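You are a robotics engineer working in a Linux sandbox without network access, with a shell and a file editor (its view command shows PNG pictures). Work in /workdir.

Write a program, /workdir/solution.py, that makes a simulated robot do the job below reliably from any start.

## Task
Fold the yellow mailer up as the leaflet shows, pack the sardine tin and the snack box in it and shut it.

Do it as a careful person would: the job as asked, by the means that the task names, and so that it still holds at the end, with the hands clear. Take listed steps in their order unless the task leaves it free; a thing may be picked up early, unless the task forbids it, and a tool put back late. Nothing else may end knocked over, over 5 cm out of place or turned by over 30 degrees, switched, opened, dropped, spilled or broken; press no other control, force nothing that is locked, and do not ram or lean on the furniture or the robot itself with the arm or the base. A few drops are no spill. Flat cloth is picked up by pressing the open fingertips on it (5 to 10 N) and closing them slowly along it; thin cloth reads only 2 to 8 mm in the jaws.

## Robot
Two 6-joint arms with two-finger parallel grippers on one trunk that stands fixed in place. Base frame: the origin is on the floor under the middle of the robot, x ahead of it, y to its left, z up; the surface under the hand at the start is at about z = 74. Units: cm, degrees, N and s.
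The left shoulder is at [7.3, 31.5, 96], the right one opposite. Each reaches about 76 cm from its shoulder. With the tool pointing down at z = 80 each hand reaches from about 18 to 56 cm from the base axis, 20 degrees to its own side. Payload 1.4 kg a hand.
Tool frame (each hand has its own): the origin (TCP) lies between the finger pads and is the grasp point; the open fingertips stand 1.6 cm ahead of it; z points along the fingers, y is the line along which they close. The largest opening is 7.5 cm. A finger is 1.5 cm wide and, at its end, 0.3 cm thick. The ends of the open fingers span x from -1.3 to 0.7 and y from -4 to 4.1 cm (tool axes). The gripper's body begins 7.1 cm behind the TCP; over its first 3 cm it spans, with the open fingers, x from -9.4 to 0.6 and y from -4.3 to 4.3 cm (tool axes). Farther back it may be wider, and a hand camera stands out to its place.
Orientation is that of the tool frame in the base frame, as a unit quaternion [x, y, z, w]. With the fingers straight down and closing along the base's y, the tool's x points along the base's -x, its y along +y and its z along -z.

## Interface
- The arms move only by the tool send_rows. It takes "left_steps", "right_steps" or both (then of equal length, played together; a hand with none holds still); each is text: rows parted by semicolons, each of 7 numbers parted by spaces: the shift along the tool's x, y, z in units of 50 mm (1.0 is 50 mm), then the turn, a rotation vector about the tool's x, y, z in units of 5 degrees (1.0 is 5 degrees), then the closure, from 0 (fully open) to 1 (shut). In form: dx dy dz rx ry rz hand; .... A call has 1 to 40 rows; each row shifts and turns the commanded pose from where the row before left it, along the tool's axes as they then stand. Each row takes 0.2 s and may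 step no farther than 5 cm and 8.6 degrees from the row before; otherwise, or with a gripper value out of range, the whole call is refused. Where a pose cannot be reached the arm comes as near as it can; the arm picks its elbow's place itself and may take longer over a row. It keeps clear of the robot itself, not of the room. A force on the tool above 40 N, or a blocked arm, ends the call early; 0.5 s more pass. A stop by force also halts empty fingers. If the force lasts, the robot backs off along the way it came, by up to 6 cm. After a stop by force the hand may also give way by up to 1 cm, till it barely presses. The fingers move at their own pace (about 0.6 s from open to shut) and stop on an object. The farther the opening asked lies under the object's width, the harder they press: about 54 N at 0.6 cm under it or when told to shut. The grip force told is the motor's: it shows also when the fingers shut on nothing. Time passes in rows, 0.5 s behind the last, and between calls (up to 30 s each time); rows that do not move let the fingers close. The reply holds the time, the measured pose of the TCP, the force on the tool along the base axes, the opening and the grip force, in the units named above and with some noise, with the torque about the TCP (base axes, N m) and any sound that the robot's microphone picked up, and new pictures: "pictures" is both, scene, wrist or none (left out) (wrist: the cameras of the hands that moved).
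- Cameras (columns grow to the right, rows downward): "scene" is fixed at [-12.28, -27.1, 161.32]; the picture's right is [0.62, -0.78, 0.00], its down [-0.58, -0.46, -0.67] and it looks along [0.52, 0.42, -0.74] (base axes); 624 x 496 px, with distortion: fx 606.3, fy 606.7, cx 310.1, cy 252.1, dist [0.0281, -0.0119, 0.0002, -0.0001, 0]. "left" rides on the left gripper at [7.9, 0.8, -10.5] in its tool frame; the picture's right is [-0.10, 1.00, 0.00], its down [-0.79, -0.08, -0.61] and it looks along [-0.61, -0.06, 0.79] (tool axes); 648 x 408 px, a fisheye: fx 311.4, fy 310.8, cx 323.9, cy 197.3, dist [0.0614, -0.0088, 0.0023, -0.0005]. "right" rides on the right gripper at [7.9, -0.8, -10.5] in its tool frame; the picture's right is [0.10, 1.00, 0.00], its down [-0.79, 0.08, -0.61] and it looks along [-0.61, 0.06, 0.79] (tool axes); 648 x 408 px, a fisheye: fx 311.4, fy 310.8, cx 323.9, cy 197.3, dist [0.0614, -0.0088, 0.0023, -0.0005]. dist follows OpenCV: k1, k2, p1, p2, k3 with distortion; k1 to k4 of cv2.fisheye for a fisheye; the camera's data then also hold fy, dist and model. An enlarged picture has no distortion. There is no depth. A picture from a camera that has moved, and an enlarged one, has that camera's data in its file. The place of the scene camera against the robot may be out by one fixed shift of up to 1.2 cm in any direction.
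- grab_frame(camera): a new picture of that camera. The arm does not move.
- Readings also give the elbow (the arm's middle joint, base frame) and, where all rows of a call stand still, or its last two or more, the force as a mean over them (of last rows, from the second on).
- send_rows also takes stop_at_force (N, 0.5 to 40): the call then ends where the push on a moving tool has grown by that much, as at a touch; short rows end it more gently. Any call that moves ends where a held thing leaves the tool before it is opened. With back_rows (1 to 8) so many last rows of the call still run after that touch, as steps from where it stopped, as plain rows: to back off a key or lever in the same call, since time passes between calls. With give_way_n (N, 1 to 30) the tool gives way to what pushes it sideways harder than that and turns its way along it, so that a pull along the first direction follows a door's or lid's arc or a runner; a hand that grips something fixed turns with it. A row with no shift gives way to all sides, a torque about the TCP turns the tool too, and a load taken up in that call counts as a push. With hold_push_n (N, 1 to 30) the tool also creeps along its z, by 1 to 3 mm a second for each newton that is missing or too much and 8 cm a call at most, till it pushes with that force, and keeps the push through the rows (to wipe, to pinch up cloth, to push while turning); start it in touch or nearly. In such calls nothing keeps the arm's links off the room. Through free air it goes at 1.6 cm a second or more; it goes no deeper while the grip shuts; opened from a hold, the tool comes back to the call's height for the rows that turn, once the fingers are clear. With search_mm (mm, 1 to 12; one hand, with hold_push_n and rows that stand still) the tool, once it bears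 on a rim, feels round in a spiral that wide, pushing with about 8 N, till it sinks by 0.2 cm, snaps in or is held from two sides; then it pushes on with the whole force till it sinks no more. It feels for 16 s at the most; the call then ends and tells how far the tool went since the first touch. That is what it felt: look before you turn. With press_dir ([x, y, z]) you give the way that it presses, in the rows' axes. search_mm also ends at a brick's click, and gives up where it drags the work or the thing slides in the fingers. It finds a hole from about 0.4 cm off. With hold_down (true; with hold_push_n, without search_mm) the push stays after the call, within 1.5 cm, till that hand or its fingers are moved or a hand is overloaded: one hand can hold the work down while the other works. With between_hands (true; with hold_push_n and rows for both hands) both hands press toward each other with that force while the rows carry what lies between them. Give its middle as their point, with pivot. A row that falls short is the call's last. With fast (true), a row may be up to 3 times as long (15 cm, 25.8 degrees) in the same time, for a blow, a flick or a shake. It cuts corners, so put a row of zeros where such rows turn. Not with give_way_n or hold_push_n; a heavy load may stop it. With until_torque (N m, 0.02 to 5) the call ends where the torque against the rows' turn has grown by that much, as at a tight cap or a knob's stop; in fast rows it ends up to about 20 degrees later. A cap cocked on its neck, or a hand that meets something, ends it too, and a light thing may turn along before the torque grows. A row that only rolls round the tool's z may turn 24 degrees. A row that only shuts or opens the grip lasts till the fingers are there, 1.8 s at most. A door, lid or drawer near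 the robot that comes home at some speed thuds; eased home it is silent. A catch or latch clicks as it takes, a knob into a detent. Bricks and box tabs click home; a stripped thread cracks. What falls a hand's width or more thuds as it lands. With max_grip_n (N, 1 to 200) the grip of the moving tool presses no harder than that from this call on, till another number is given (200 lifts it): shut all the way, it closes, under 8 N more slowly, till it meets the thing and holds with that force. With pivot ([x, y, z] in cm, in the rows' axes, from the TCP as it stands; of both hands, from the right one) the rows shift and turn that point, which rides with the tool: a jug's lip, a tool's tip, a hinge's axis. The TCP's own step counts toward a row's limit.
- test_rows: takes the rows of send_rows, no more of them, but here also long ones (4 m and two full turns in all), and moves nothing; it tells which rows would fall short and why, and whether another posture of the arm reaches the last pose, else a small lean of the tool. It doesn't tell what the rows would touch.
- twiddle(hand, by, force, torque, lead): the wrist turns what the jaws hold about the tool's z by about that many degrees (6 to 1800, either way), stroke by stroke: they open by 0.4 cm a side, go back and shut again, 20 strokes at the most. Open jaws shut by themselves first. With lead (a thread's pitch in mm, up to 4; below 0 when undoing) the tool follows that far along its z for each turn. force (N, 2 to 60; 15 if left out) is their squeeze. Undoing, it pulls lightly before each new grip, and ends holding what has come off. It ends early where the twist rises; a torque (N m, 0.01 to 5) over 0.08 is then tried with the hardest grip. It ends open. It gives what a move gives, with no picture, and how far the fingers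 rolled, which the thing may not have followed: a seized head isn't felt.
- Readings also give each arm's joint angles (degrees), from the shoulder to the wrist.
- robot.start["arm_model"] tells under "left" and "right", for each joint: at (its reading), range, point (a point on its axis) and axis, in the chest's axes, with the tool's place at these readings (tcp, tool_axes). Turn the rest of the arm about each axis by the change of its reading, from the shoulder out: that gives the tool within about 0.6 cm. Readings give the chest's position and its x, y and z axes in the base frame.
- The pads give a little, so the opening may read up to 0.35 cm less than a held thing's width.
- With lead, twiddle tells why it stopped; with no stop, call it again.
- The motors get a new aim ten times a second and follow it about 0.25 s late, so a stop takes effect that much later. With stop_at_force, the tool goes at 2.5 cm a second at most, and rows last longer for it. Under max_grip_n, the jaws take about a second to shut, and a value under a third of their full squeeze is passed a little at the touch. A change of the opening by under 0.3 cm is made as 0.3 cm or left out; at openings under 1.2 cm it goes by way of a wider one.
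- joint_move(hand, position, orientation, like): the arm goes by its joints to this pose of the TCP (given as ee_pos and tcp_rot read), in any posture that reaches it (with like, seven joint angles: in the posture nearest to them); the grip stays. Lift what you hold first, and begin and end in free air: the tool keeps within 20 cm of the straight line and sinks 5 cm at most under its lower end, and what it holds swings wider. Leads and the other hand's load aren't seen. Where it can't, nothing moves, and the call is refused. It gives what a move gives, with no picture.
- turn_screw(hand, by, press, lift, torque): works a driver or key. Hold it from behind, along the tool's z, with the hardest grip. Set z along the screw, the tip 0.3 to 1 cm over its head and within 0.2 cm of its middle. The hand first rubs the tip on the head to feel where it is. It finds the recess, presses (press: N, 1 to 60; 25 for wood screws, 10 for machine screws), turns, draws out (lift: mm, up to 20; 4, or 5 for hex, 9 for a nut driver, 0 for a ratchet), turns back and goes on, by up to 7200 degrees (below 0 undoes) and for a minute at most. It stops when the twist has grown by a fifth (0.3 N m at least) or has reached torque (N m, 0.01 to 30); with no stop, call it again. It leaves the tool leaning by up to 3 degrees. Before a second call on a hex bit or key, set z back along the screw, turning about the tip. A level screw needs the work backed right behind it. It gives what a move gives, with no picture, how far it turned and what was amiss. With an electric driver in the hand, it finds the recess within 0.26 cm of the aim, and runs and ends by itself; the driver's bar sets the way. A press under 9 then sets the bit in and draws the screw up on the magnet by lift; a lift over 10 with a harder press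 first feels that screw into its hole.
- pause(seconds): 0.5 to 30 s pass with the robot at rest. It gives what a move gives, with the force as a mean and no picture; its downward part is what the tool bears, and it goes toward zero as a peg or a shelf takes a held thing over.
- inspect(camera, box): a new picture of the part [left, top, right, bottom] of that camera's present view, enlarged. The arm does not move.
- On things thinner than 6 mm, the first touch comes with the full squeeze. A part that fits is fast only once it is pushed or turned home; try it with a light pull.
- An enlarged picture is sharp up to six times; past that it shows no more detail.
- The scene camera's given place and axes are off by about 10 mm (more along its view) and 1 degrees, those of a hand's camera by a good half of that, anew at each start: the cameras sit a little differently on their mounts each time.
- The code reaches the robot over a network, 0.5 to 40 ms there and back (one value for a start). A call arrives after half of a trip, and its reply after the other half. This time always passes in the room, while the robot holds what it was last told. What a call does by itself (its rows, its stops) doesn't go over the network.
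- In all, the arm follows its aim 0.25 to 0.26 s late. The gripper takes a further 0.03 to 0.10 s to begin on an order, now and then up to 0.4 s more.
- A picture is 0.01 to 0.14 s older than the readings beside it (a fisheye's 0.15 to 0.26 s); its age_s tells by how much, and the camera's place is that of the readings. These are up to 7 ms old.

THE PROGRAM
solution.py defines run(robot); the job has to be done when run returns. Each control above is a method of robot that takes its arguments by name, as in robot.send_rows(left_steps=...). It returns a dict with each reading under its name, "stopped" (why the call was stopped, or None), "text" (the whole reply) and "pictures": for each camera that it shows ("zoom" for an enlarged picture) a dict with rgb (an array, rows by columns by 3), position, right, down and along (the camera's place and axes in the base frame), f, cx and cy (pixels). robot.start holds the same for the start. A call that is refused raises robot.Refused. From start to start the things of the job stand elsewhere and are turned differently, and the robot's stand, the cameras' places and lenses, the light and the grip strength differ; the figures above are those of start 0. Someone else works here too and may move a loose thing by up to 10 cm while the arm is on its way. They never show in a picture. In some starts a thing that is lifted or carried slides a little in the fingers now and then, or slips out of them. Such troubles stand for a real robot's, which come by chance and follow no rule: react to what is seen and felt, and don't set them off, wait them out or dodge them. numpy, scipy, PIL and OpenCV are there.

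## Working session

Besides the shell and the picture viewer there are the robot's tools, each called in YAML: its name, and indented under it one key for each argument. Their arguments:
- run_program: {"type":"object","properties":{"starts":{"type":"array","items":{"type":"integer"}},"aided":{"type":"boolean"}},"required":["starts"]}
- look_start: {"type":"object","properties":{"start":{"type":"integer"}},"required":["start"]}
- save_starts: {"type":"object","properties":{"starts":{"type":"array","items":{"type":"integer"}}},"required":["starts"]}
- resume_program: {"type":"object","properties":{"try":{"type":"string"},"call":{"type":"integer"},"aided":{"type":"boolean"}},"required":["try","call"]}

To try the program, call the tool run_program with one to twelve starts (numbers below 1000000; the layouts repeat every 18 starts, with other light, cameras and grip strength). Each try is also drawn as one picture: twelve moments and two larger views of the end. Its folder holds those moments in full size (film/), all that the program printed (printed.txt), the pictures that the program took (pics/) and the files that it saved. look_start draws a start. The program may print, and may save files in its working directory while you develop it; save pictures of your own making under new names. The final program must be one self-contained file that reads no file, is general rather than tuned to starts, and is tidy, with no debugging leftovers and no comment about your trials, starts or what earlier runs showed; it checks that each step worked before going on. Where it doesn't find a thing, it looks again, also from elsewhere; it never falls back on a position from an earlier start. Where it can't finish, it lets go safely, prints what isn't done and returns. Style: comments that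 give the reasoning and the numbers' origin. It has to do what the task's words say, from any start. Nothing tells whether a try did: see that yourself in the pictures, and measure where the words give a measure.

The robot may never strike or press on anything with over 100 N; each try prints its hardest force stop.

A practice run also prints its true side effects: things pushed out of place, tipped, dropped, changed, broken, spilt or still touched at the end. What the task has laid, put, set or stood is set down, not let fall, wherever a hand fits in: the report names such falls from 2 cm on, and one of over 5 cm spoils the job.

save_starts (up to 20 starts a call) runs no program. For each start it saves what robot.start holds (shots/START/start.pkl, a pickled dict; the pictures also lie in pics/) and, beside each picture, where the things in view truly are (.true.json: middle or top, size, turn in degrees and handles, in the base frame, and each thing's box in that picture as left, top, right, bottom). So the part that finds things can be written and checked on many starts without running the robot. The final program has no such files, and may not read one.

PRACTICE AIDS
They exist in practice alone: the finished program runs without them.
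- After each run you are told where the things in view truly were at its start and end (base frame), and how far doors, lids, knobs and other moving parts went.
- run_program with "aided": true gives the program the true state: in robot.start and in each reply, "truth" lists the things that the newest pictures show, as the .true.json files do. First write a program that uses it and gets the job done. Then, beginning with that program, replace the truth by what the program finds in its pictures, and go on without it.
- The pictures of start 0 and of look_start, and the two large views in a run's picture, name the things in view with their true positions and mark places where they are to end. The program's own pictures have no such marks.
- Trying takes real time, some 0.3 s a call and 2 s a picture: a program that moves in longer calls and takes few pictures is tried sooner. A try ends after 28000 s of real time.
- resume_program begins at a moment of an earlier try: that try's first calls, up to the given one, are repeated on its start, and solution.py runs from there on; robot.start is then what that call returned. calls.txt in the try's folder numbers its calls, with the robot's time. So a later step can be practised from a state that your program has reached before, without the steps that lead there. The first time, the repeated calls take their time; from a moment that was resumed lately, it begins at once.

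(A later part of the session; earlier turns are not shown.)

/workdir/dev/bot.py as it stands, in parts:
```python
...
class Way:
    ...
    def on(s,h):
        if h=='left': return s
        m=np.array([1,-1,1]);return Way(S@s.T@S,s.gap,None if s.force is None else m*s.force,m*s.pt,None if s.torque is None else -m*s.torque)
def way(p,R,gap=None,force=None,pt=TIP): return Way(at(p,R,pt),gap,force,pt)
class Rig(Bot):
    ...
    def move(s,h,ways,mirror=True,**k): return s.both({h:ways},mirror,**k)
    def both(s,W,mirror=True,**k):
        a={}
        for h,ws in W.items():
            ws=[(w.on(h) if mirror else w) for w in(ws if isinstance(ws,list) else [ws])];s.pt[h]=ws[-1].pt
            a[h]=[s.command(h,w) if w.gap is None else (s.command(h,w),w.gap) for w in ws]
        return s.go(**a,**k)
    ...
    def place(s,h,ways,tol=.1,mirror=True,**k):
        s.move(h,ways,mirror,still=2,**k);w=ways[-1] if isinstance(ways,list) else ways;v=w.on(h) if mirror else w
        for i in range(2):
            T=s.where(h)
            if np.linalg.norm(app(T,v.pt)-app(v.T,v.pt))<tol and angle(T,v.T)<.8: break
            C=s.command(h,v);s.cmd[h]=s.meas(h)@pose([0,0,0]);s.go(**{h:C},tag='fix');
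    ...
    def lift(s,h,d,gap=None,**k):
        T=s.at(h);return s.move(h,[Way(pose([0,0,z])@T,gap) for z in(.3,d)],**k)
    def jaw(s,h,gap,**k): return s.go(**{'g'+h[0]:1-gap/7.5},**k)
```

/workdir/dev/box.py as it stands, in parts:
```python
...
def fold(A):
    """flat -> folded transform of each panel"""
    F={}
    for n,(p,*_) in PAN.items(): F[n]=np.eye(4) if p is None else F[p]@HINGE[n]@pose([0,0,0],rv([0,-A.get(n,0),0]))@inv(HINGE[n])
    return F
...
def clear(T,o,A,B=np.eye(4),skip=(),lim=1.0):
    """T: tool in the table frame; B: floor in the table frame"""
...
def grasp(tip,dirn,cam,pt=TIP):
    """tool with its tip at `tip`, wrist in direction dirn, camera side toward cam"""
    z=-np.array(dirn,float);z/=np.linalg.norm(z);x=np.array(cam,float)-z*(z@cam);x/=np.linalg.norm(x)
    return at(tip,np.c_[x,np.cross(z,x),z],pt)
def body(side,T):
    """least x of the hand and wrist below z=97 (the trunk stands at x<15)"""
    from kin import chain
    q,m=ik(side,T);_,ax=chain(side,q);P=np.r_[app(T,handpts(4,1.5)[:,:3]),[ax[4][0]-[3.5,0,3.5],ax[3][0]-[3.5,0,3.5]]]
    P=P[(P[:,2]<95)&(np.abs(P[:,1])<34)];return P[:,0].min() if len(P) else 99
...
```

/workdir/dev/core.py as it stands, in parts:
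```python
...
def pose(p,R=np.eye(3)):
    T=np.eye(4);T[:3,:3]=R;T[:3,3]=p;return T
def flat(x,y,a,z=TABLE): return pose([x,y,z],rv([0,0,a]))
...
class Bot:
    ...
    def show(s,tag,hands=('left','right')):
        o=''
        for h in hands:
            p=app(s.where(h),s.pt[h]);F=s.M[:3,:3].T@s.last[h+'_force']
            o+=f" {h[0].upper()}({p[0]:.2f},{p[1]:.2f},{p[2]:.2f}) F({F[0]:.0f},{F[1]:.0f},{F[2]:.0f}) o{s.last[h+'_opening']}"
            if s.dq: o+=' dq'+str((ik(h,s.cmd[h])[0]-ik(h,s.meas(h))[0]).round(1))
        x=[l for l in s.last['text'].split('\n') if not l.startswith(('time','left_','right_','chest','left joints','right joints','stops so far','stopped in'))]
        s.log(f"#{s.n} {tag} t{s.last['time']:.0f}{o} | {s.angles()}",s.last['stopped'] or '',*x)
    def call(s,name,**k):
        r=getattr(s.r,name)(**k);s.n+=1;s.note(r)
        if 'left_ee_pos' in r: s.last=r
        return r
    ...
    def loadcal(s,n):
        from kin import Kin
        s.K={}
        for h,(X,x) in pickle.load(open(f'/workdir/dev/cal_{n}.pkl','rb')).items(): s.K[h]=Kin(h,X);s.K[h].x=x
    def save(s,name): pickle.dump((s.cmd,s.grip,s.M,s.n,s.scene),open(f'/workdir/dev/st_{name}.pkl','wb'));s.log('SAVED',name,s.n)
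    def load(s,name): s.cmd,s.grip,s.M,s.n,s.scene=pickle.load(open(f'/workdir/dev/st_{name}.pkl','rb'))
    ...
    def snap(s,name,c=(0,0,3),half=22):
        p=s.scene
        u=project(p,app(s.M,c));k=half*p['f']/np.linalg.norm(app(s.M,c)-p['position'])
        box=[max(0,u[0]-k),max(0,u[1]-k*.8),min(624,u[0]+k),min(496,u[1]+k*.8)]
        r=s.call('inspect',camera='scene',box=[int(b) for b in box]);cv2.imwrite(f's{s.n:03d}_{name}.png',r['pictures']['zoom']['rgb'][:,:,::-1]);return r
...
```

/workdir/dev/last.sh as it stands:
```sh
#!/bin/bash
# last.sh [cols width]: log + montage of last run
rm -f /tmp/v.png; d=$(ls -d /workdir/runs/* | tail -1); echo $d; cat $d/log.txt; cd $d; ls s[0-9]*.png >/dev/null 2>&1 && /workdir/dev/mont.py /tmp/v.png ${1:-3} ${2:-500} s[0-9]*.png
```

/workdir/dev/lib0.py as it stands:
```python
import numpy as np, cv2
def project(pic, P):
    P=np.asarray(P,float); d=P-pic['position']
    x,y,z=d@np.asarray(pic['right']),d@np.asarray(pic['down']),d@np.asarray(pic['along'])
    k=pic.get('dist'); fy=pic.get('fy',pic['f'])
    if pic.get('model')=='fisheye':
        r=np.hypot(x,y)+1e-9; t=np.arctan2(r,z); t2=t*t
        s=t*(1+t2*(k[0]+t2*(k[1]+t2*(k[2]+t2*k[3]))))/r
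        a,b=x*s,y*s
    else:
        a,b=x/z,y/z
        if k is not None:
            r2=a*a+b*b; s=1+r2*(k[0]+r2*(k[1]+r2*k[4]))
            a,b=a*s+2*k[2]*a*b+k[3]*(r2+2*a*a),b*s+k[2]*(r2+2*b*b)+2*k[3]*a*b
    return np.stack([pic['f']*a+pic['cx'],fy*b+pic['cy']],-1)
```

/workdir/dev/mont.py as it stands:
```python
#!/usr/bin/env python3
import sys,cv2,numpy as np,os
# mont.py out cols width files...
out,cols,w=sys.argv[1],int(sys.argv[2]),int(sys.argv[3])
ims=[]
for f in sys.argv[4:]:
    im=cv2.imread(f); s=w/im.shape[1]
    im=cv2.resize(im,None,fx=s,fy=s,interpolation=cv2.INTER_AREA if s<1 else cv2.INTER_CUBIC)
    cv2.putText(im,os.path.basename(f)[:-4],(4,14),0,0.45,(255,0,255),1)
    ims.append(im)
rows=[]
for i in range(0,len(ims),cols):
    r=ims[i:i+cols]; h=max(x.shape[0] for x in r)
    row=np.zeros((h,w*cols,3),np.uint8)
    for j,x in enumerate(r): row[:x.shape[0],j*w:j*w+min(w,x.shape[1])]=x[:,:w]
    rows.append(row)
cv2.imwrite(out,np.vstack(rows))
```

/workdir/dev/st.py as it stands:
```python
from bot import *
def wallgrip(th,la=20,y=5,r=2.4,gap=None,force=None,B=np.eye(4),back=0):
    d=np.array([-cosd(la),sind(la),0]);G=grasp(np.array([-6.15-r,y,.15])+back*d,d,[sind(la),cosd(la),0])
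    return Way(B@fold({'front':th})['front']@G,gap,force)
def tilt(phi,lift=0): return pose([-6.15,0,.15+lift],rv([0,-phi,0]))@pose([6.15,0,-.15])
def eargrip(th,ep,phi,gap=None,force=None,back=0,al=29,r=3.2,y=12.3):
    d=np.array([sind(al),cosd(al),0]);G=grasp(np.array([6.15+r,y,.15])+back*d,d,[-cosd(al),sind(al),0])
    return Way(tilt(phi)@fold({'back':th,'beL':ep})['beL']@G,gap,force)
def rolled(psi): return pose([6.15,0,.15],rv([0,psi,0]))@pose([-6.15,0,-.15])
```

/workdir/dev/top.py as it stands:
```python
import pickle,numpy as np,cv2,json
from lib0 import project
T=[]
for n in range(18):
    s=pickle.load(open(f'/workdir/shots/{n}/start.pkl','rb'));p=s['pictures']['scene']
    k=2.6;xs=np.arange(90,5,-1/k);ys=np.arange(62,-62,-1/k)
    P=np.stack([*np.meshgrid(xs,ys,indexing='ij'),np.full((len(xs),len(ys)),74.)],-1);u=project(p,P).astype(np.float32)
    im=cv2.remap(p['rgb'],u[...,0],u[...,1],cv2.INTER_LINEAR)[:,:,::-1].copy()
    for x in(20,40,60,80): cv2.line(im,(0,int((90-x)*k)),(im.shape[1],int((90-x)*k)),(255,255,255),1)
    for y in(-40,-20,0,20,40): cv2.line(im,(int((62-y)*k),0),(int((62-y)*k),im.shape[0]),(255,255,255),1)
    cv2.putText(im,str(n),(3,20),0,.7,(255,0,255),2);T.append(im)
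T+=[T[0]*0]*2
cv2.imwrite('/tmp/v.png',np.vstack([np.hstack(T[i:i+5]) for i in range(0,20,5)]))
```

View /tmp/v.png

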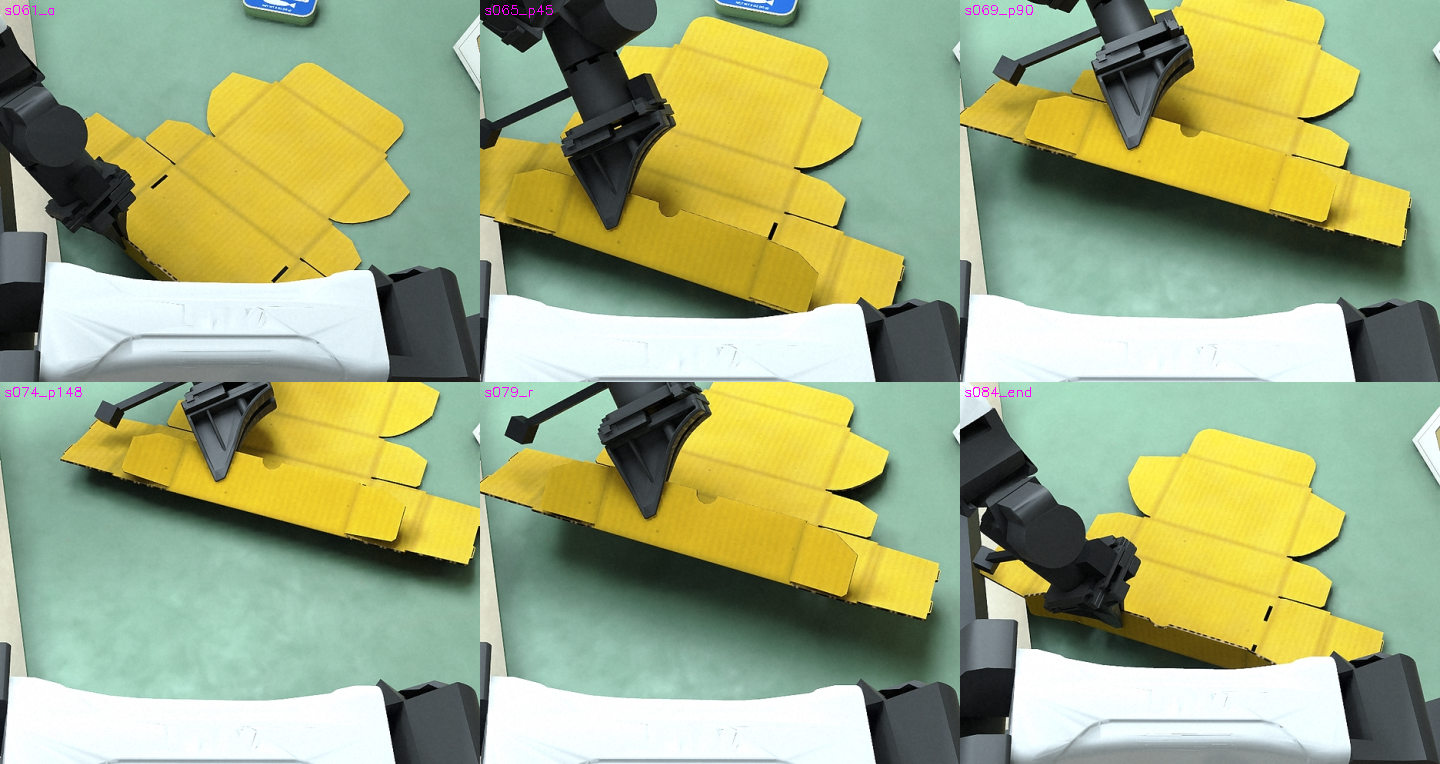

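```bash
cd /workdir/dev
cat >> st.py <<'E'
def tool(el,az,spin=0):
    """left hand: wrist at elevation el, azimuth az from +Y toward the front; spin 0: camera level, toward the front"""
    d=np.array([-cosd(el)*sind(az),cosd(el)*cosd(az),sind(el)]);x=rv(d*spin)@[-cosd(az),-sind(az),0]
    return np.c_[x,np.cross(-d,x),-d]
def onlid(th,r,y,off=0): return app(fold({'back':th})['back'],[6.15+r,y,-off])
LID=[(25,12.5,17.5,1.3,35),(25,12.5,12.3,1.3,35),(50,12.5,12.3,1.1,35),(75,12.5,12.3,.9,35),(100,12.5,12,.7,35),(120,11.5,9.5,.5,42),(135,9.5,7,.3,50),(146,8.8,6.5,.15,55)]
def lidway(k): return way(onlid(*k[:4]),tool(k[4],5),0)
E
cat > p6.py <<'E'
from st import *
np.set_printoptions(suppress=True,linewidth=200,precision=1)
print('body',body('left',flat(35.5,-3,35)@wallgrip(85,40,5,B=pose([0,0,1])).T))
def scan(name,h,ways,Hs=(-30,-15,0,15),xs=(32,36,40,44),ys=(-8,0,8)):
    print(name,h)
    for H in Hs:
        f=lambda x,y:[flat(x,y,H)@w.on(h).T for w in ways]
        print('  h%4d'%H,' | '.join(' '.join(f"{max(-99,min(ik(h,T)[1] for T in f(x,y))):3.0f}/{min(body(h,T) for T in f(x,y)):2.0f}" for x in xs) for y in ys))
if __name__=='__main__':
  la=45
  scan('carpet','left',[wallgrip(f,la,5,B=rolled(p)) for p,f in((0,88),(35,60),(70,40))])
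  scan('press','right',[way([9.7,6.5,.3],ori(-90,(0,25)),0)])
  scan('lean out','left',[wallgrip(f,la,5) for f in(90,35)])
  scan('lid','right',[lidway(k) for k in LID])
  for k in LID: print(k,clear(lidway(k).T,0,{'back':k[0],'front':60}))
  for f in(30,35,45): print(f,clear(wallgrip(f,la,5).T,.3,{'front':f,'back':146,'lid':4},skip=('front','feL'),lim=3))
  print(clear(way([9.7,6.5,.3],ori(-90,(0,25)),0).T,0,{'front':40,'back':70},rolled(70),lim=3))
E
python p6.py
```

```text
body 15.949760237694093
carpet left
  h -30 -18/24 -37/28 -72/32 -99/36 |  -7/24 -28/28 -43/32 -80/36 |  -8/24 -21/28 -34/32 -61/36
  h -15  22/22   9/26 -17/30 -53/34 |  16/22   7/26  -9/30 -32/34 |   8/22   1/26 -11/30 -27/34
  h   0  36/19  40/25  30/29   8/33 |  24/21  32/25  24/29  13/33 |  18/21  21/25  14/29   4/33
  h  15  34/15  40/19  46/23  45/27 |  19/15  26/19  34/22  42/30 |   8/18  17/22  26/26  31/30
press right
  h -30  43/28  53/32  64/36  67/40 |  50/28  60/32  71/36  67/40 |  62/28  72/32  70/36  63/40
  h -15  54/34  60/38  59/42  54/46 |  61/34  68/38  62/42  54/46 |  72/34  65/38  58/42  41/46
  h   0  48/37  46/41  45/45  39/49 |  60/37  56/41  48/45  31/49 |  60/37  52/41  34/45  -1/49
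  h  15  35/37  33/41  31/45  14/49 |  45/37  42/41  28/45  -9/49 |  46/37  26/41  -8/45 -43/49
lean out left
  h -30  -7/13   6/16  17/20  27/24 |  -9/12  12/16  14/20  11/25 | -26/16 -23/20 -21/24 -20/28
  h -15 -15/ 9  -8/12   0/15   9/19 | -45/ 7 -27/10 -10/14   3/18 | -60/ 6 -25/10  -2/14  13/18
  h   0  -1/ 6  -0/ 9   3/12   8/15 | -32/ 5 -26/ 8 -18/11  -8/14 | -99/ 4 -62/ 6 -39/ 9 -20/13
  h  15  24/ 3  20/ 7  19/10  19/13 |   4/ 3  -1/ 6  -1/ 9   1/13 | -34/ 3 -37/ 6 -30/ 8 -20/11
lid right
  h -30  13/13  21/17  30/21  35/25 |  12/13  21/17  30/21  39/25 |  15/13  24/17  32/21  42/25
  h -15  28/17  33/21  33/25  18/29 |  27/17  34/21  35/25  35/29 |  32/17  38/21  38/25  38/29
  h   0  23/20  -1/24 -39/28 -77/32 |  33/20  26/24 -14/28 -54/32 |  35/20  34/24  -1/28 -42/32
  h  15 -41/24 -80/28 -99/32 -99/36 | -27/24 -67/28 -99/32 -99/36 | -23/24 -64/28 -99/32 -99/36
(25, 12.5, 17.5, 1.3, 35) {}
(25, 12.5, 12.3, 1.3, 35) {'wingL': '0.0@-h1x1'}
(50, 12.5, 12.3, 1.1, 35) {'wingL': '0.0@-h1x1'}
(75, 12.5, 12.3, 0.9, 35) {'wingL': '0.0@-h1x1'}
(100, 12.5, 12, 0.7, 35) {'wingL': '0.1@+h0x1'}
(120, 11.5, 9.5, 0.5, 42) {'lid': '0.1@-h0x1', 'wingL': '0.0@+h0x1'}
(135, 9.5, 7, 0.3, 50) {'lid': '0.0@+h0x1', 'wingL': '0.8@+h2x1'}
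(146, 8.8, 6.5, 0.15, 55) {'lid': '0.0@+h0x0'}
30 {'table': '0.7@bh9x0', 'floor': '1.9@+h0x1', 'front': '2.5@bh9x0', 'tuck': '2.6@bh9x-5', 'feL': '2.5@bh9x0'}
35 {'table': '1.0@-h0x1', 'floor': '1.9@+h0x1', 'front': '2.5@bh9x0', 'lid': '2.5@bh9x-1', 'tuck': '1.5@bh9x-7', 'feL': '2.5@bh9x0', 'wingL': '2.6@bh9x0'}
45 {'table': '1.3@-h0x1', 'floor': '1.9@+h0x1', 'front': '2.5@bh9x0', 'lid': '1.1@bh9x-1', 'tuck': '0.0@bh9x-8', 'feL': '2.5@bh9x0', 'wingL': '1.1@bh9x0'}
{'table': '0.0@+h0x1', 'floor': '1.9@bh9x0', 'front': '2.4@bh10x-9', 'back': '0.0@+h0x0', 'lid': '2.4@+h1x1', 'feL': '2.5@bh17x-4', 'beL': '2.6@+h1x1', 'outL': '1.9@bh9x0'}
```

```bash
cd /workdir/dev; sed -i '/^LID=/,$d' st.py; cat >> st.py <<'E'
LID=[(25,12.5,17.5,1.6,35),(25,12.5,12.3,1.6,35),(50,12.5,12.3,1.4,35),(75,12.5,12.3,1.2,35),(100,12.5,12,.9,38),(115,12,11,.6,45),(128,11,10,.3,52),(138,9.6,9,.2,58),(147,8.5,8.5,.15,62)]
def lidway(k): return way(onlid(*k[:4]),tool(k[4],10),0)
E
cat > p7.py <<'E'
from p6 import *
la=42;k=dict(Hs=(-16,-8,0),xs=(35,38,41),ys=(-4,0,4))
scan('carpet','left',[wallgrip(f,la,5,B=rolled(p)) for p,f in((0,88),(35,60),(70,42))],**k)
scan('lean out','left',[wallgrip(f,la,5,back=bk) for f,bk in((90,0),(62,0),(62,5))],**k)
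scan('lid','right',[lidway(k) for k in LID],**k)
for k in LID: print(k,clear(lidway(k).T,0,{'back':k[0],'front':60}))
for th,f in((100,80),(115,70),(128,62)): print(th,f,clear(wallgrip(f,la,5).T,.3,{'front':f,'back':th,'lid':6},skip=('front','feL'),lim=3))
for bk in(5,8,12):print(bk,clear(pose([0,3,3])@wallgrip(62,la,5,back=bk).T,3,{'front':62,'back':148,'lid':6},lim=3))
E
python p7.py
```

```text
body 15.949760237694093
carpet left
  h -16   3/25 -16/28 -29/31 |   3/25  -8/28 -21/31 |   1/25  -8/28 -25/31
  h  -8  18/24  10/27  -8/30 |  16/24   8/27  -3/30 |  12/24   5/27  -4/30
  h   0  32/24  25/27  17/30 |  28/24  22/27  15/30 |  24/24  18/27  11/30
lean out left
  h -16  16/17  22/20  29/23 |  13/17  19/20  26/23 |  12/17  19/20  23/23
  h  -8  12/15  18/18  24/20 |   7/15  13/17  20/20 |   4/14  11/17  18/20
  h   0  12/13  16/16  21/19 |   5/13  10/15  16/18 |  -0/12   6/15  12/18
lid right
  h -16  32/19  34/22  35/25 |  33/19  36/22  36/25 |  34/19  38/22  39/25
  h  -8  33/21  34/24  34/27 |  34/21  35/24  35/27 |  36/21  36/24  36/27
  h   0  33/23  15/26 -14/29 |  34/23  26/26  -3/29 |  35/23  35/26   4/29
(25, 12.5, 17.5, 1.6, 35) {}
(25, 12.5, 12.3, 1.6, 35) {'wingL': '0.0@-h2x1'}
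(50, 12.5, 12.3, 1.4, 35) {'wingL': '0.0@-h2x1'}
(75, 12.5, 12.3, 1.2, 35) {'wingL': '0.0@+h2x1'}
(100, 12.5, 12, 0.9, 38) {'wingL': '0.1@+h3x1'}
(115, 12, 11, 0.6, 45) {'wingL': '0.0@+h0x1'}
(128, 11, 10, 0.3, 52) {'lid': '0.5@-h0x1', 'wingL': '0.0@+h0x1'}
(138, 9.6, 9, 0.2, 58) {'lid': '0.0@+h0x0', 'wingL': '0.0@+h0x1'}
(147, 8.5, 8.5, 0.15, 62) {'lid': '0.0@+h0x0', 'wingL': '0.3@+h1x1'}
100 80 {'table': '2.0@-h0x1', 'floor': '1.9@+h0x1', 'front': '2.7@bh9x0', 'feL': '2.8@bh9x0'}
115 70 {'table': '1.9@-h0x1', 'floor': '1.9@+h0x1', 'front': '2.7@bh9x0', 'feL': '2.8@bh9x0'}
128 62 {'table': '1.7@-h0x1', 'floor': '1.9@+h0x1', 'front': '2.7@bh9x0', 'lid': '2.5@bh9x-5', 'tuck': '1.2@bh10x-9', 'feL': '2.8@bh9x0', 'wingL': '2.8@bh9x-3'}
5 {'front': '2.8@-h0x1', 'lid': '1.8@-h0x-0', 'tuck': '2.2@-h0x-1', 'feL': '2.4@-h0x1', 'wingL': '1.1@+h0x1'}
8 {}
12 {}
```

```bash
cd /workdir/dev; cat > exp.py <<'E'
from st import *
def run(robot):
    b=Rig(robot);b.load('b');b.loadcal(15);h='left';g='right';b.box();la=42
    G=lambda th,**k:wallgrip(th,la,5,**k)
    b.lift(h,2,tag='up')
    b.place(h,G(80,gap=7.5),tag='over')
    b.jaw(h,0,max_grip_n=200,tag='close');b.box()
    b.move(h,G(85,B=pose([0,0,.7])),tag='lift')
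    b.M=flat(38.5,-2,-5);b.move(h,G(85,B=pose([0,0,.7])),tag='carry',step=2,turn=5)
    b.place(h,G(88),tag='down')
    R=ori(-90,(0,25))
    b.move(g,way([9.7,16,14],R,0),tag='near');b.place(g,way([9.7,6.5,1.2],R,0),tag='over')
    b.move(g,way([9.7,6.5,.3],R,0,[0,0,-16]),step=1,tag='press')
    for p,f in((12,78),(25,66),(40,56),(55,48),(70,44)):
        b.move(h,G(f,B=rolled(p),force=[0,0,0]),step=1.5,turn=4,tag=f'p{p}')
    b.snap('roll',(4,0,5),25);b.call('pause',seconds=8)
    b.move(h,G(56,B=rolled(38)),step=1.5,turn=4,tag='back')
    b.move(g,[way([9.7,6.5,.5],R,0),way([8.5,12,6],R,0),way([7,20,12],R,0)],tag='off')
    b.move(h,[G(70,B=rolled(20)),G(88)],step=1.5,turn=4,tag='flat');b.place(h,G(88),tag='flat');b.save('d')
    b.snap('flat',(4,0,5),25)
    b.move(g,[way(onlid(25,12.5,20,-6),tool(35,10),0)],tag='near')
    b.place(g,lidway(LID[0]),tag='l0');b.move(g,lidway(LID[1]),step=1.5,tag='l1');b.snap('under',(8,-4,5),22)
    for k,f in zip(LID[2:7],(88,88,80,70,62)): b.both({g:lidway(k),h:G(f)},step=1.5,tag=f'l{k[0]}')
    b.snap('128',(0,0,5),25)
    b.jaw(h,3,tag='open');out=Way(pose([0,4,3])@G(62,back=7).T,3);b.move(h,[G(62,back=5),out],tag='out')
    for k in LID[7:]: b.move(g,lidway(k),step=1,tag=f'l{k[0]}')
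    b.snap('147',(0,0,5),25);b.call('pause',seconds=30);b.show('held',(g,));b.save('e')
    b.move(g,[lidway(k) for k in LID[7:5:-1]],step=1,tag='l128')
    b.move(h,[G(62,back=5,gap=4),G(62,gap=4)],tag='in');b.jaw(h,0,tag='close')
    for k,f in zip(LID[5:2:-1],(70,80,88)): b.both({g:lidway(k),h:G(f)},step=1.5,tag=f'l{k[0]}')
    b.move(g,way(onlid(72,12.5,20,1.5),tool(35,10),0),tag='off');b.place(h,G(90),tag='hold');b.save('f')
    b.snap('end',(4,0,8),28);b.call('pause',seconds=20);b.show('rest',(h,))
E
```

```text
(no output)
```

resume_program:
  try: "033_start15"
  call: 50
  aided: true

```text
start 15: the program ran to its end; ended at 211 s after 59 calls; force stops 0; side effects: mailer front is still touched; picture: runs/036_start15/film.png
truly, at the start (base frame, cm): yellow mailer middle [41.2, 0.2, 74.1], turned -81.0 degrees; sardine tin middle [54.1, 31.5, 75.0], turned -29.0 degrees; yellow mailer inside top [41.6, 0.2, 74.3], turned -81.0 degrees; snack box middle [59.5, -28.3, 75.0], turned 142.0 degrees; saltine stack middle [50.2, 48.2, 78.3], turned -83.0 degrees; tomato paste can middle [50.2, 57.0, 78.3], turned -83.0 degrees; saltine stack middle [59.0, 57.0, 78.3], turned -97.0 degrees; salsa jar middle [59.0, 48.2, 78.0], turned -97.0 degrees; drying sachet pack middle [54.2, -51.0, 79.2], turned -83.0 degrees; storage caddy middle [56.2, 74.5, 77.0], turned -90.0 degrees; yellow mailer left inner wall middle [38.1, 20.4, 74.1], turned to 0.0 degrees (shut 90.0, open 0.0); tomato paste can middle [67.8, 48.2, 78.3], turned -97.0 degrees; salsa jar middle [67.8, 57.0, 78.0], turned -83.0 degrees; yellow mailer right inner wall middle [44.4, -20.0, 74.1], turned to 0.0 degrees (shut 90.0, open 0.0); yellow mailer left wall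 top middle [38.6, 17.0, 74.1], turned to 0.0 degrees (shut 90.0, open 0.0); yellow mailer right front ear middle [34.1, -13.8, 74.1], turned to -0.0 degrees (shut 90.0, open 0.0)
truly, at the end (base frame, cm): yellow mailer middle [38.3, -2.5, 74.3], turned -95.0 degrees; sardine tin middle [54.1, 31.5, 75.0], turned -29.0 degrees; yellow mailer inside top [38.7, -2.5, 74.4], turned -95.0 degrees; snack box middle [59.5, -28.3, 75.0], turned 142.0 degrees; yellow mailer left front ear middle [33.3, 10.8, 77.3], turned to 0.0 degrees (shut 90.0, open 0.0); yellow mailer front wall middle [32.2, -1.9, 77.5], turned to 89.7 degrees (shut 90.0, open 0.0); yellow mailer left outer wall middle [39.5, 11.0, 74.2], turned to 0.2 degrees (shut 90.0, open 0.0); yellow mailer left wall top middle [39.8, 14.5, 74.2], turned to -0.0 degrees (shut 90.0, open 0.0); yellow mailer right lid wing middle [54.7, -15.5, 79.1], turned to 8.1 degrees (shut 90.0, open 0.0); yellow mailer right back ear middle [46.0, -16.0, 75.4], turned to 0.5 degrees (shut 90.0, open 0.0); yellow mailer left inner wall middle [40.1, 17.9, 74.2], turned to -0.0 degrees (shut 90.0, open 0.0); yellow mailer left back ear middle [48.3, 9.4, 75.3], turned to -0.4 degrees (shut 90.0, open 0.0); yellow mailer back wall middle [47.3, -3.3, 75.4], turned to 23.2 degrees (shut 90.0, open 0.0); yellow mailer right inner wall middle [36.4, -22.8, 74.4], turned to 0.0 degrees (shut 90.0, open 0.0); yellow mailer right wall top middle [36.7, -19.4, 74.3], turned to -0.0 degrees (shut 90.0, open 0.0); yellow mailer right outer wall middle [37.0, -15.9, 74.3], turned to 0.2 degrees (shut 90.0, open 0.0)
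truly, parts that move: yellow mailer left inner wall turns from 90 (shut) to 0 (open) degrees: 0 at the start, 0 to 0 on the way, -0 at the end; yellow mailer right inner wall turns from 90 (shut) to 0 (open) degrees: 0 at the start, 0 to 0 on the way, 0 at the end; yellow mailer left wall top turns from 90 (shut) to 0 (open) degrees: 0 at the start, 0 to 0 on the way, -0 at the end; yellow mailer right front ear turns from 90 (shut) to 0 (open) degrees: -0 at the start, -0 to -0 on the way, 0 at the end; yellow mailer front wall turns from 90 (shut) to 0 (open) degrees: 65.2 at the start, 56.7 to 97.9 on the way, 89.7 at the end; yellow mailer left front ear turns from 90 (shut) to 0 (open) degrees: 0 at the start, 0 to 0 on the way, 0 at the end; yellow mailer left outer wall turns from 90 (shut) to 0 (open) degrees: 0.1 at the start, 0 to 2 on the way, 0.2 at the end; yellow mailer right outer wall turns from 90 (shut) to 0 (open) degrees: 0.1 at the start, 0 to 1.8 on the way, 0.2 at the end
```

```bash
cd /workdir; dev/last.sh 3 440
```

```text
/workdir/runs/036_start15
#51 up t90 L(-9.95,2.99,2.73) F(0,-0,-1) o7.5 | FW=65 M=[38.3, -0.5, 74.2],12,t0 
#52 over t91 L(-6.55,5.11,2.56) F(-0,-1,-1) o7.5 | FW=65 M=[38.3, -0.5, 74.2],12,t0 
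#53 fix t92 L(-6.45,4.82,2.75) F(1,-1,3) o7.5 | FW=65 M=[38.3, -0.5, 74.2],12,t0 
#54 fix t93 L(-6.63,5.00,2.51) F(-2,3,1) o7.5 | FW=65 M=[38.3, -0.5, 74.2],12,t0 
#55 close t94 L(-6.45,4.83,2.67) F(1,-1,2) o0.22 | FW=79 M=[38.6, -0.6, 74.2],12,t0 
#56 lift t95 L(-6.30,4.95,3.15) F(-1,0,-3) o0.22 | BW=1 FW=83 M=[38.6, -0.7, 74.4],12,t2 
#57 carry t96 L(-6.29,4.93,3.29) F(-1,-1,0) o0.22 | BW=2 FW=82 M=[38.5, -2.1, 74.5],-5,t2 
#58 down t97 L(-6.06,4.80,2.71) F(-2,0,1) o0.22 | FW=87 M=[38.6, -2.3, 74.2],-5,t0 
#59 fix t98 L(-6.14,4.79,2.71) F(-1,0,1) o0.22 | FW=88 M=[38.6, -2.3, 74.2],-5,t0 
#60 fix t98 L(-6.13,4.87,2.68) F(1,-1,1) o0.22 | FW=88 M=[38.6, -2.2, 74.2],-5,t0 
#61 near t101 R(9.69,-16.07,13.99) F(-3,-0,0) o0.0 | FW=88 M=[38.6, -2.2, 74.2],-5,t0 
#62 over t103 R(9.84,-6.62,1.32) F(-1,-0,1) o0.0 | FW=88 M=[38.6, -2.2, 74.1],-5,t0 
#63 fix t104 R(9.78,-6.47,1.29) F(4,2,-0) o0.0 | FW=88 M=[38.6, -2.2, 74.1],-5,t0 
#64 fix t104 R(9.69,-6.35,1.20) F(2,-0,1) o0.0 | FW=88 M=[38.6, -2.2, 74.2],-5,t0 
#65 press t107 R(9.20,-6.75,0.20) F(-0,-1,20) o0.0 | FW=88 M=[38.6, -2.2, 74.2],-5,t0 
#66 p12 t108 L(-5.77,4.85,4.69) F(-2,1,-2) o0.22 | BW=9 FW=81 ROW=2 M=[38.7, -2.2, 75.1],-5,t9 
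#67 p25 t109 L(-5.08,4.89,7.02) F(-5,-0,-3) o0.22 | BW=20 FW=71 ROW=2 M=[39.0, -2.3, 76.3],-5,t20 
#68 p40 t110 L(-3.42,4.98,9.68) F(-2,-1,-3) o0.22 | BW=34 FW=63 ROW=2 M=[39.7, -2.3, 77.7],-6,t34 
#69 p55 t111 L(-1.29,5.05,11.65) F(-9,0,-3) o0.22 | BW=46 FW=60 ROW=2 M=[40.6, -2.3, 78.7],-6,t46 
#70 p70 t112 L(1.69,5.10,13.27) F(-12,3,-2) o0.22 | BW=60 FW=57 ROW=2 M=[41.9, -2.4, 79.6],-7,t61 
#73 back t122 L(-3.48,5.10,9.61) F(5,-2,-1) o0.22 | BW=34 FW=61 ROW=2 M=[39.8, -2.2, 77.6],-6,t34 
#74 off t125 R(6.86,-19.87,11.62) F(3,2,0) o0.0 | BW=33 FW=62 ROW=1 M=[39.8, -2.1, 77.6],-6,t33 
#75 flat t127 L(-6.19,4.99,2.68) F(-1,2,4) o0.22 | BW=28 FW=88 ROW=1 M=[38.6, -2.0, 74.2],-5,t0 
#76 flat t128 L(-6.16,5.00,2.69) F(1,1,2) o0.22 | BW=28 FW=88 ROW=1 M=[38.6, -2.0, 74.2],-5,t0 
#77 fix t128 L(-6.24,4.94,2.68) F(0,1,4) o0.22 | BW=28 FW=88 ROW=1 M=[38.6, -2.0, 74.1],-5,t0 
#78 fix t129 L(-6.24,4.95,2.67) F(-1,1,4) o0.22 | BW=28 FW=88 ROW=1 M=[38.6, -2.0, 74.1],-5,t0 
SAVED d 78
#80 near t133 R(14.78,-19.96,10.50) F(0,0,-1) o0.0 | BW=28 FW=88 M=[38.6, -2.0, 74.1],-5,t0 
#81 l0 t134 R(17.88,-17.50,4.04) F(-3,-0,0) o0.0 | BW=28 FW=88 M=[38.6, -2.0, 74.1],-5,t0 
#82 fix t135 R(18.23,-17.56,3.66) F(-8,2,2) o0.0 | BW=28 FW=88 M=[38.6, -2.0, 74.1],-5,t0 
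#83 fix t136 R(18.38,-17.47,3.80) F(1,-2,1) o0.0 | BW=28 FW=88 M=[38.6, -2.0, 74.1],-5,t0 
#84 l1 t137 R(18.13,-12.33,3.52) F(-6,-0,1) o0.0 | BW=28 FW=88 M=[38.6, -2.0, 74.1],-5,t0 
#86 l50 t138 L(-6.23,4.94,2.66) F(-0,2,4) o0.22 R(15.62,-12.52,8.05) F(3,-1,-3) o0.0 | BW=39 FW=92 LOW=1 RWING=6 M=[38.6, -2.0, 74.7],-5,t5 
#87 l75 t140 L(-6.24,4.93,2.67) F(-1,2,5) o0.22 R(11.72,-12.69,11.58) F(7,-1,-2) o0.0 | BW=51 FW=98 LOW=2 L=3 RWING=10 M=[38.5, -2.0, 75.2],-5,t10 
#88 l100 t141 L(-6.71,4.95,2.64) F(0,2,6) o0.22 R(6.56,-12.24,12.50) F(1,-2,0) o0.0 | BW=63 FW=97 LOW=2 L=5 RWING=20 M=[38.2, -2.1, 75.9],-6,t16 
#89 l115 t142 L(-6.90,4.81,2.49) F(1,-1,3) o0.22 R(2.15,-10.95,11.19) F(3,-0,0) o0.0 | BW=22 FW=70 RWING=8 M=[38.7, -2.2, 74.2],-5,t0 
#90 l128 t144 L(-7.39,4.96,2.33) F(1,-0,2) o0.22 R(-0.02,-10.06,8.87) F(-3,0,-0) o0.0 | BW=22 FW=62 M=[38.6, -2.0, 74.2],-5,t0 
#92 open t144 L(-7.69,5.24,1.87) F(1,1,1) o3.01 | BW=22 FW=62 M=[38.6, -2.0, 74.2],-5,t0 
#93 out t146 L(-10.19,14.06,9.28) F(-3,-1,-2) o3.01 | BW=22 FW=62 RWING=8 M=[38.6, -2.0, 74.2],-5,t0 
#94 l138 t147 R(-0.57,-8.95,6.73) F(-3,-0,1) o0.0 | BW=22 FW=62 RWING=8 M=[38.6, -2.0, 74.2],-5,t0 
#95 l147 t148 R(-0.63,-8.39,4.93) F(-5,-2,1) o0.0 | BW=22 FW=62 RWING=8 M=[38.6, -2.0, 74.2],-5,t0 
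#97 held t179 R(-0.59,-8.35,4.95) F(1,-1,0) o0.0 | BW=22 FW=62 RWING=8 M=[38.6, -2.0, 74.2],-5,t0 
SAVED e 97
#98 l128 t180 R(-0.21,-9.93,8.74) F(-0,0,-2) o0.0 | BW=22 FW=62 RWING=8 M=[38.6, -2.0, 74.2],-5,t0 
#99 in t182 L(-7.84,5.51,1.73) F(-2,2,4) o4.0 | BW=22 FW=62 M=[38.6, -2.0, 74.2],-5,t0 
#100 close t183 L(-7.54,5.30,1.98) F(-1,1,2) o0.22 | BW=23 FW=63 M=[38.2, -2.1, 74.2],-5,t0 
#101 l115 t184 L(-7.08,5.06,2.10) F(-2,0,-1) o0.22 R(1.84,-10.91,11.05) F(-2,-0,1) o0.0 | BW=23 FW=70 RWING=8 M=[38.2, -2.5, 74.2],-5,t0 
#102 l100 t185 L(-6.81,5.03,2.20) F(-1,2,-1) o0.19 R(5.06,-11.95,12.50) F(-1,1,-0) o0.0 | FW=80 RWING=8 M=[38.2, -2.5, 74.2],-5,t0 
#103 l75 t186 L(-6.39,5.12,2.24) F(-2,1,1) o0.19 R(10.85,-12.20,11.77) F(-3,0,1) o0.0 | BW=23 FW=88 L=-2 RWING=8 M=[38.2, -2.5, 74.2],-5,t0 
#104 off t188 R(11.84,-19.98,11.40) F(-5,2,2) o0.0 | BW=23 FW=88 RWING=8 M=[38.2, -2.5, 74.2],-5,t0 
#105 hold t189 L(-6.30,5.08,2.25) F(-1,-0,2) o0.19 | BW=23 FW=90 RWING=8 M=[38.2, -2.5, 74.2],-5,t0 
#106 fix t189 L(-6.31,5.09,2.34) F(-1,0,1) o0.19 | BW=23 FW=90 RWING=8 M=[38.2, -2.5, 74.2],-5,t1 
#107 fix t190 L(-6.26,5.09,2.39) F(0,-2,-0) o0.19 | BW=23 FW=90 RWING=8 M=[38.3, -2.5, 74.3],-5,t1 
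SAVED f 107
#109 rest t211 L(-6.28,5.13,2.41) F(0,-1,-1) o0.19 | BW=23 FW=90 RWING=8 M=[38.3, -2.5, 74.3],-5,t1 
```

View /tmp/v.png

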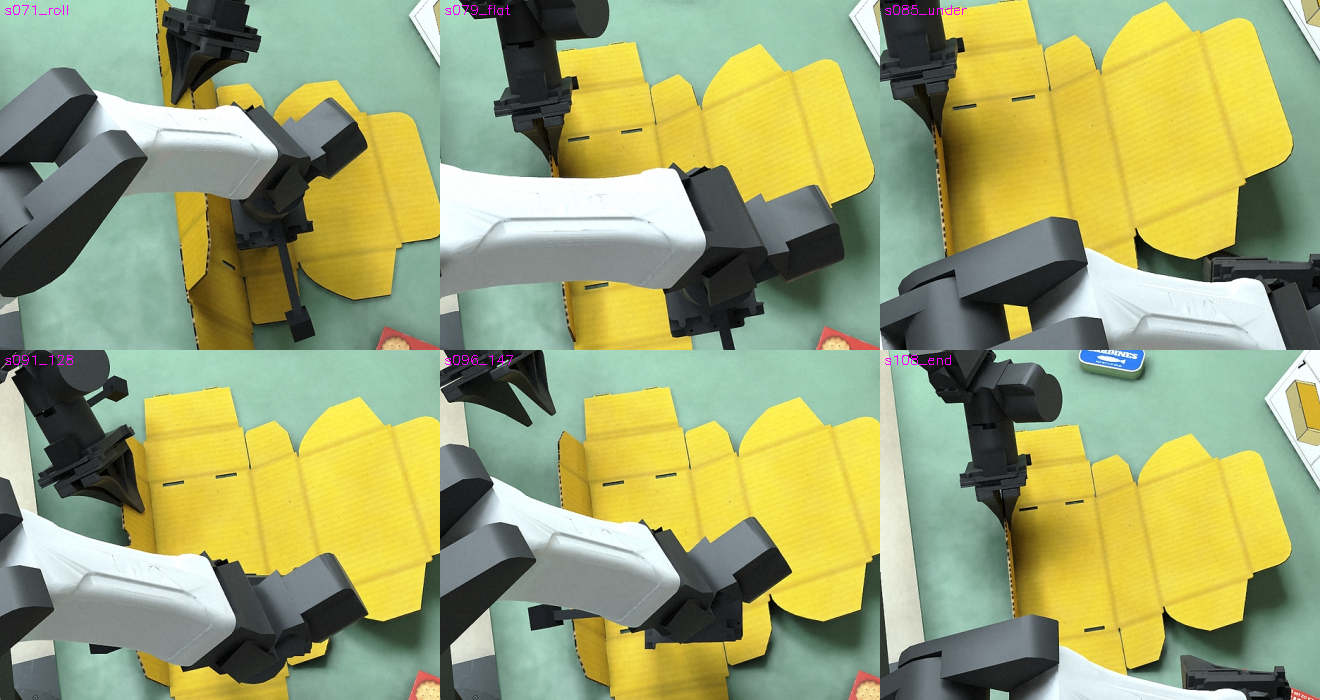

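```bash
cd /workdir/dev
cat >> st.py <<'E'
def lidgrip(th,al,r=13.5,y=8,gap=None,force=None,back=0,L=0,flip=1,B=np.eye(4)):
    d=np.array([sind(al),cosd(al),0]);G=grasp(np.array([6.15+r,y,.15])+back*d,d,flip*np.array([-cosd(al),sind(al),0]))
    return Way(B@fold({'back':th,'lid':L})['lid']@G,gap,force)
E
cat > p8.py <<'E'
from p6 import *
for flip in(1,-1):
  for al in(-15,0,15,30):
    print('flip',flip,'al',al,[clear(lidgrip(t,al,flip=flip).T,.3,{'back':t,'front':60},skip=('lid','wingL'),lim=1.5) for t in(28,147)])
    for H in(-40,-25,-10,5):
        print('   ',H,' | '.join(' '.join(f"{max(-99,ik('right',flat(x,y,H)@lidgrip(t,al,flip=flip).on('right').T)[1]):3.0f}" for t in(28,50,75,100,125,147)) for x,y in((36,-6),(36,6),(42,0))))
E
python p8.py
```

```text
body 15.949760237694093
flip 1 al -15 [{'table': '-1.1@ch15x10', 'beL': '1.3@ch12x10', 'outL': '0.9@ch12x10', 'topL': '1.3@ch12x10', 'inL': '0.6@ch15x10'}, {'table': '-1.1@ch15x10', 'feL': '1.3@bh9x-2', 'beL': '1.3@ch12x10', 'outL': '0.6@ch12x10', 'topL': '0.0@ch12x8', 'inL': '0.0@ch12x8'}]
    -40 -44 -56 -71 -87 -97 -94 | -42 -49 -56 -61 -62 -59 | -29 -37 -47 -56 -63 -63
    -25 -29 -44 -62 -80 -93 -94 | -24 -33 -44 -54 -62 -64 | -13 -25 -38 -51 -60 -62
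    -10 -20 -42 -68 -97 -58 -32 |  -9 -22 -37 -51 -61 -63 |   0 -17 -37 -57 -74 -79
    5 -20 -50 -99 -73 -45 -24 |   4 -16 -40 -63 -86 -99 |   2 -13 -46 -99 -75 -49
flip 1 al 0 [{'table': '0.5@ch12x10'}, {'table': '0.9@ch12x10', 'feL': '0.9@bh9x-1', 'inL': '0.6@ch12x10'}]
    -40 -19 -20 -26 -50 -87 -88 | -23 -21 -22 -27 -36 -42 |  -8  -9 -12 -21 -39 -51
    -25  -1  -3  -9 -25 -63 -88 |  -3  -3  -7 -18 -38 -53 |  10   8   2 -10 -32 -52
    -10   1   1   2  -9 -36 -64 |  16  12   6  -6 -27 -49 |   8   9  11   2 -18 -39
    5 -96 -70 -53 -52 -27  -5 |   5   6   7   6 -13 -34 | -13  -1  -1  -1  -4 -22
flip 1 al 15 [{}, {}]
    -40   9  17  16  -1 -38 -61 |   8  18  18  12   3 -13 |  18  27  29  15  -3 -27
    -25   5  10  19  12 -23 -86 |  15  23  35  18  -3 -32 |   9  16  27  27   1 -38
    -10 -41  10  13  17   5 -60 |   7  13  23  31   5 -38 | -60  10  16  24  18 -28
    5 -99 -47   3   8  -0  -7 | -99 -12  14  20  24 -21 | -99 -97  13  14  16   6
flip 1 al 30 [{'tuck': '0.4@+h4x-4'}, {'tuck': '0.4@+h4x-4'}]
    -40  12  22  30  11  -1  -8 |  17  33  31  24  24  25 |  13  26  43  26  18   6
    -25 -17  21  30  21  -3 -56 |  12  24  42  29  16  -1 | -23  21  35  36  15 -13
    -10 -81  -9  27  34   5 -66 | -61  21  32  40  16 -17 | -99 -37  28  39  21 -17
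    5 -99 -65  10  27  21  -4 | -99 -66  27  36  24 -13 | -99 -99  -5  30  34   4
flip -1 al -15 [{'table': '-2.9@bh10x-9', 'back': '1.3@+h5x-6', 'beL': '0.0@+h5x-6', 'outL': '1.5@bh10x-9'}, {'table': '-2.1@bh10x-9', 'floor': '1.3@+h6x-8', 'back': '1.3@+h5x-6', 'beL': '0.0@+h5x-6', 'outL': '0.0@+h6x-8', 'topL': '0.1@bh10x-5', 'inL': '0.0@bh13x-6'}]
    -40 -58 -66 -73 -79 -79 -76 | -49 -54 -59 -61 -59 -56 | -40 -46 -52 -62 -56 -53
    -25 -43 -54 -65 -75 -79 -76 | -36 -43 -49 -59 -54 -51 | -27 -35 -44 -51 -52 -49
    -10 -34 -50 -68 -85 -80 -60 | -23 -32 -42 -50 -53 -49 | -15 -27 -40 -52 -61 -64
    5 -35 -58 -99 -82 -61 -44 | -12 -26 -41 -56 -69 -80 |  -7 -26 -46 -65 -99 -80
flip -1 al 0 [{'table': '-1.8@bh9x-9', 'beL': '0.0@+h6x-8'}, {'table': '-0.9@bh9x-9', 'feL': '1.3@bh9x0', 'beL': '0.0@+h6x-8', 'outL': '0.0@+h7x-9', 'topL': '0.0@bh9x-9', 'inL': '0.0@bh10x-9'}]
    -40 -41 -45 -53 -64 -74 -78 | -40 -41 -47 -52 -51 -52 | -27 -29 -47 -52 -46 -51
    -25 -22 -24 -47 -52 -53 -62 | -21 -23 -47 -52 -43 -48 |  -9 -22 -47 -52 -33 -40
    -10  -5 -22 -47 -52 -33 -42 |  -4 -22 -47 -52 -28 -36 |   0 -22 -47 -52 -27 -25
    5 -59 -61 -40 -29 -20 -13 |   0 -22 -47 -52 -27 -20 |  -1 -22 -47 -52 -27 -10
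flip -1 al 15 [{'table': '-0.6@bh9x-9'}, {'table': '0.5@bh9x-9', 'feL': '1.2@bh9x-1', 'outL': '1.1@+h6x-9', 'topL': '1.1@+h7x-9', 'inL': '0.2@bh9x-9'}]
    -40 -35 -56 -53 -38 -70 -80 | -18 -33 -55 -50 -31 -39 | -15 -40 -61 -44 -30 -45
    -25 -26 -31 -28 -20 -33 -64 | -20 -44 -59 -41 -27 -45 | -37 -59 -48 -32 -16 -37
    -10 -14  11  12  14  15 -23 | -53 -55 -41 -28 -13 -32 | -13 -20 -19 -13  -3 -15
    5 -54 -35   8  14  10   6 | -39  -2  -5  -3   4  -6 | -99 -50  13  13  13  13
flip -1 al 30 [{'table': '0.8@bh9x-9'}, {}]
    -40 -13 -26 -31 -31 -48 -66 | -37 -53 -60 -50 -37 -20 | -61 -54 -47 -38 -26 -26
    -25   6   2  -6  -8 -11 -73 | -46 -46 -41 -33 -22 -31 | -13 -23 -25 -21 -12 -32
    -10 -37   7  19  17  12 -32 |  -4 -14 -17 -15  -8 -28 | -64   6   1   0   4 -14
    5 -88 -32  14  28  24  19 | -92 -15   9   8  10  -6 | -99 -77  12  26  26  18
```

```bash
cd /workdir/dev; cat > p7.py <<'E'
from p6 import *
k=dict(Hs=(-36,-28,-20),xs=(32,35,38),ys=(2,6,10))
for la in(20,42):
  scan(f'carpet{la}','left',[wallgrip(f,la,5,B=rolled(p)) for p,f in((0,88),(35,56),(70,38))],**k)
  scan('hold','left',[wallgrip(f,la,5,back=bk) for f,bk in((90,0),(70,0),(70,5))],**k)
for al in(18,26): scan(f'lid{al}','right',[lidgrip(t,al) for t in(28,50,100,125,147)]+[lidgrip(28,al,back=8)],**k)
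E
python p7.py; python top.py
```

```text
body 15.949760237694093
carpet20 left
  h -36  -8/22 -23/25 -25/28 |  -4/22 -12/25 -27/28 |  -2/22  -8/25 -18/28
  h -28  -2/22 -11/25 -24/28 |   1/22  -6/25 -18/28 |   2/22  -4/25 -12/28
  h -20   4/21  -3/24 -18/27 |   6/21  -0/24  -9/27 |   6/21   1/24  -6/27
hold left
  h -36  25/19  21/22  18/25 |  15/19  12/22   9/25 |   3/19   1/22  -0/25
  h -28  24/18  30/21  30/24 |  19/18  25/21  22/24 |  16/18  15/21  13/24
  h -20  22/16  27/19  33/22 |  17/16  23/19  29/22 |  13/16  19/19  26/22
carpet42 left
  h -36 -11/25 -30/28 -30/31 | -10/25 -21/28 -33/31 | -11/25 -19/28 -36/31
  h -28  -0/24  -9/27 -26/30 |  -2/24  -9/27 -22/30 |  -3/24 -10/27 -20/30
  h -20  10/23   3/26  -7/29 |   7/23   1/26  -7/29 |   4/23  -2/26  -9/29
hold left
  h -36  -3/21  -5/24  -7/27 | -16/21 -16/24 -17/27 | -28/21 -27/24 -27/27
  h -28  12/20  10/23   7/26 |  -2/20  -3/23  -4/26 | -17/20 -16/23 -16/26
  h -20  18/19  25/22  23/25 |  14/19  12/22  11/25 |  -3/19  -3/22  -2/25
lid18 right
  h -36 -23/ 3 -25/ 5 -24/ 7 | -11/ 3 -12/ 5 -12/ 8 |  -1/ 3  -2/ 5  -2/ 8
  h -28 -40/ 4 -39/ 6 -34/ 8 | -24/ 4 -24/ 6 -21/ 9 | -12/ 4 -12/ 7 -11/ 9
  h -20 -56/ 5 -49/ 7 -41/ 9 | -36/ 6 -33/ 8 -28/10 | -22/ 6 -20/ 8 -17/10
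lid26 right
  h -36   2/ 2  -3/ 5  -4/ 7 |  10/ 2   8/ 5   6/ 7 |  12/ 2  13/ 5  13/ 8
  h -28 -17/ 4 -18/ 6 -17/ 8 |  -4/ 4  -6/ 6  -5/ 8 |   6/ 4   4/ 6   4/ 8
  h -20 -35/ 5 -32/ 7 -36/ 9 | -18/ 5 -17/ 7 -17/ 9 |  -6/ 5  -5/ 7  -4/10
```

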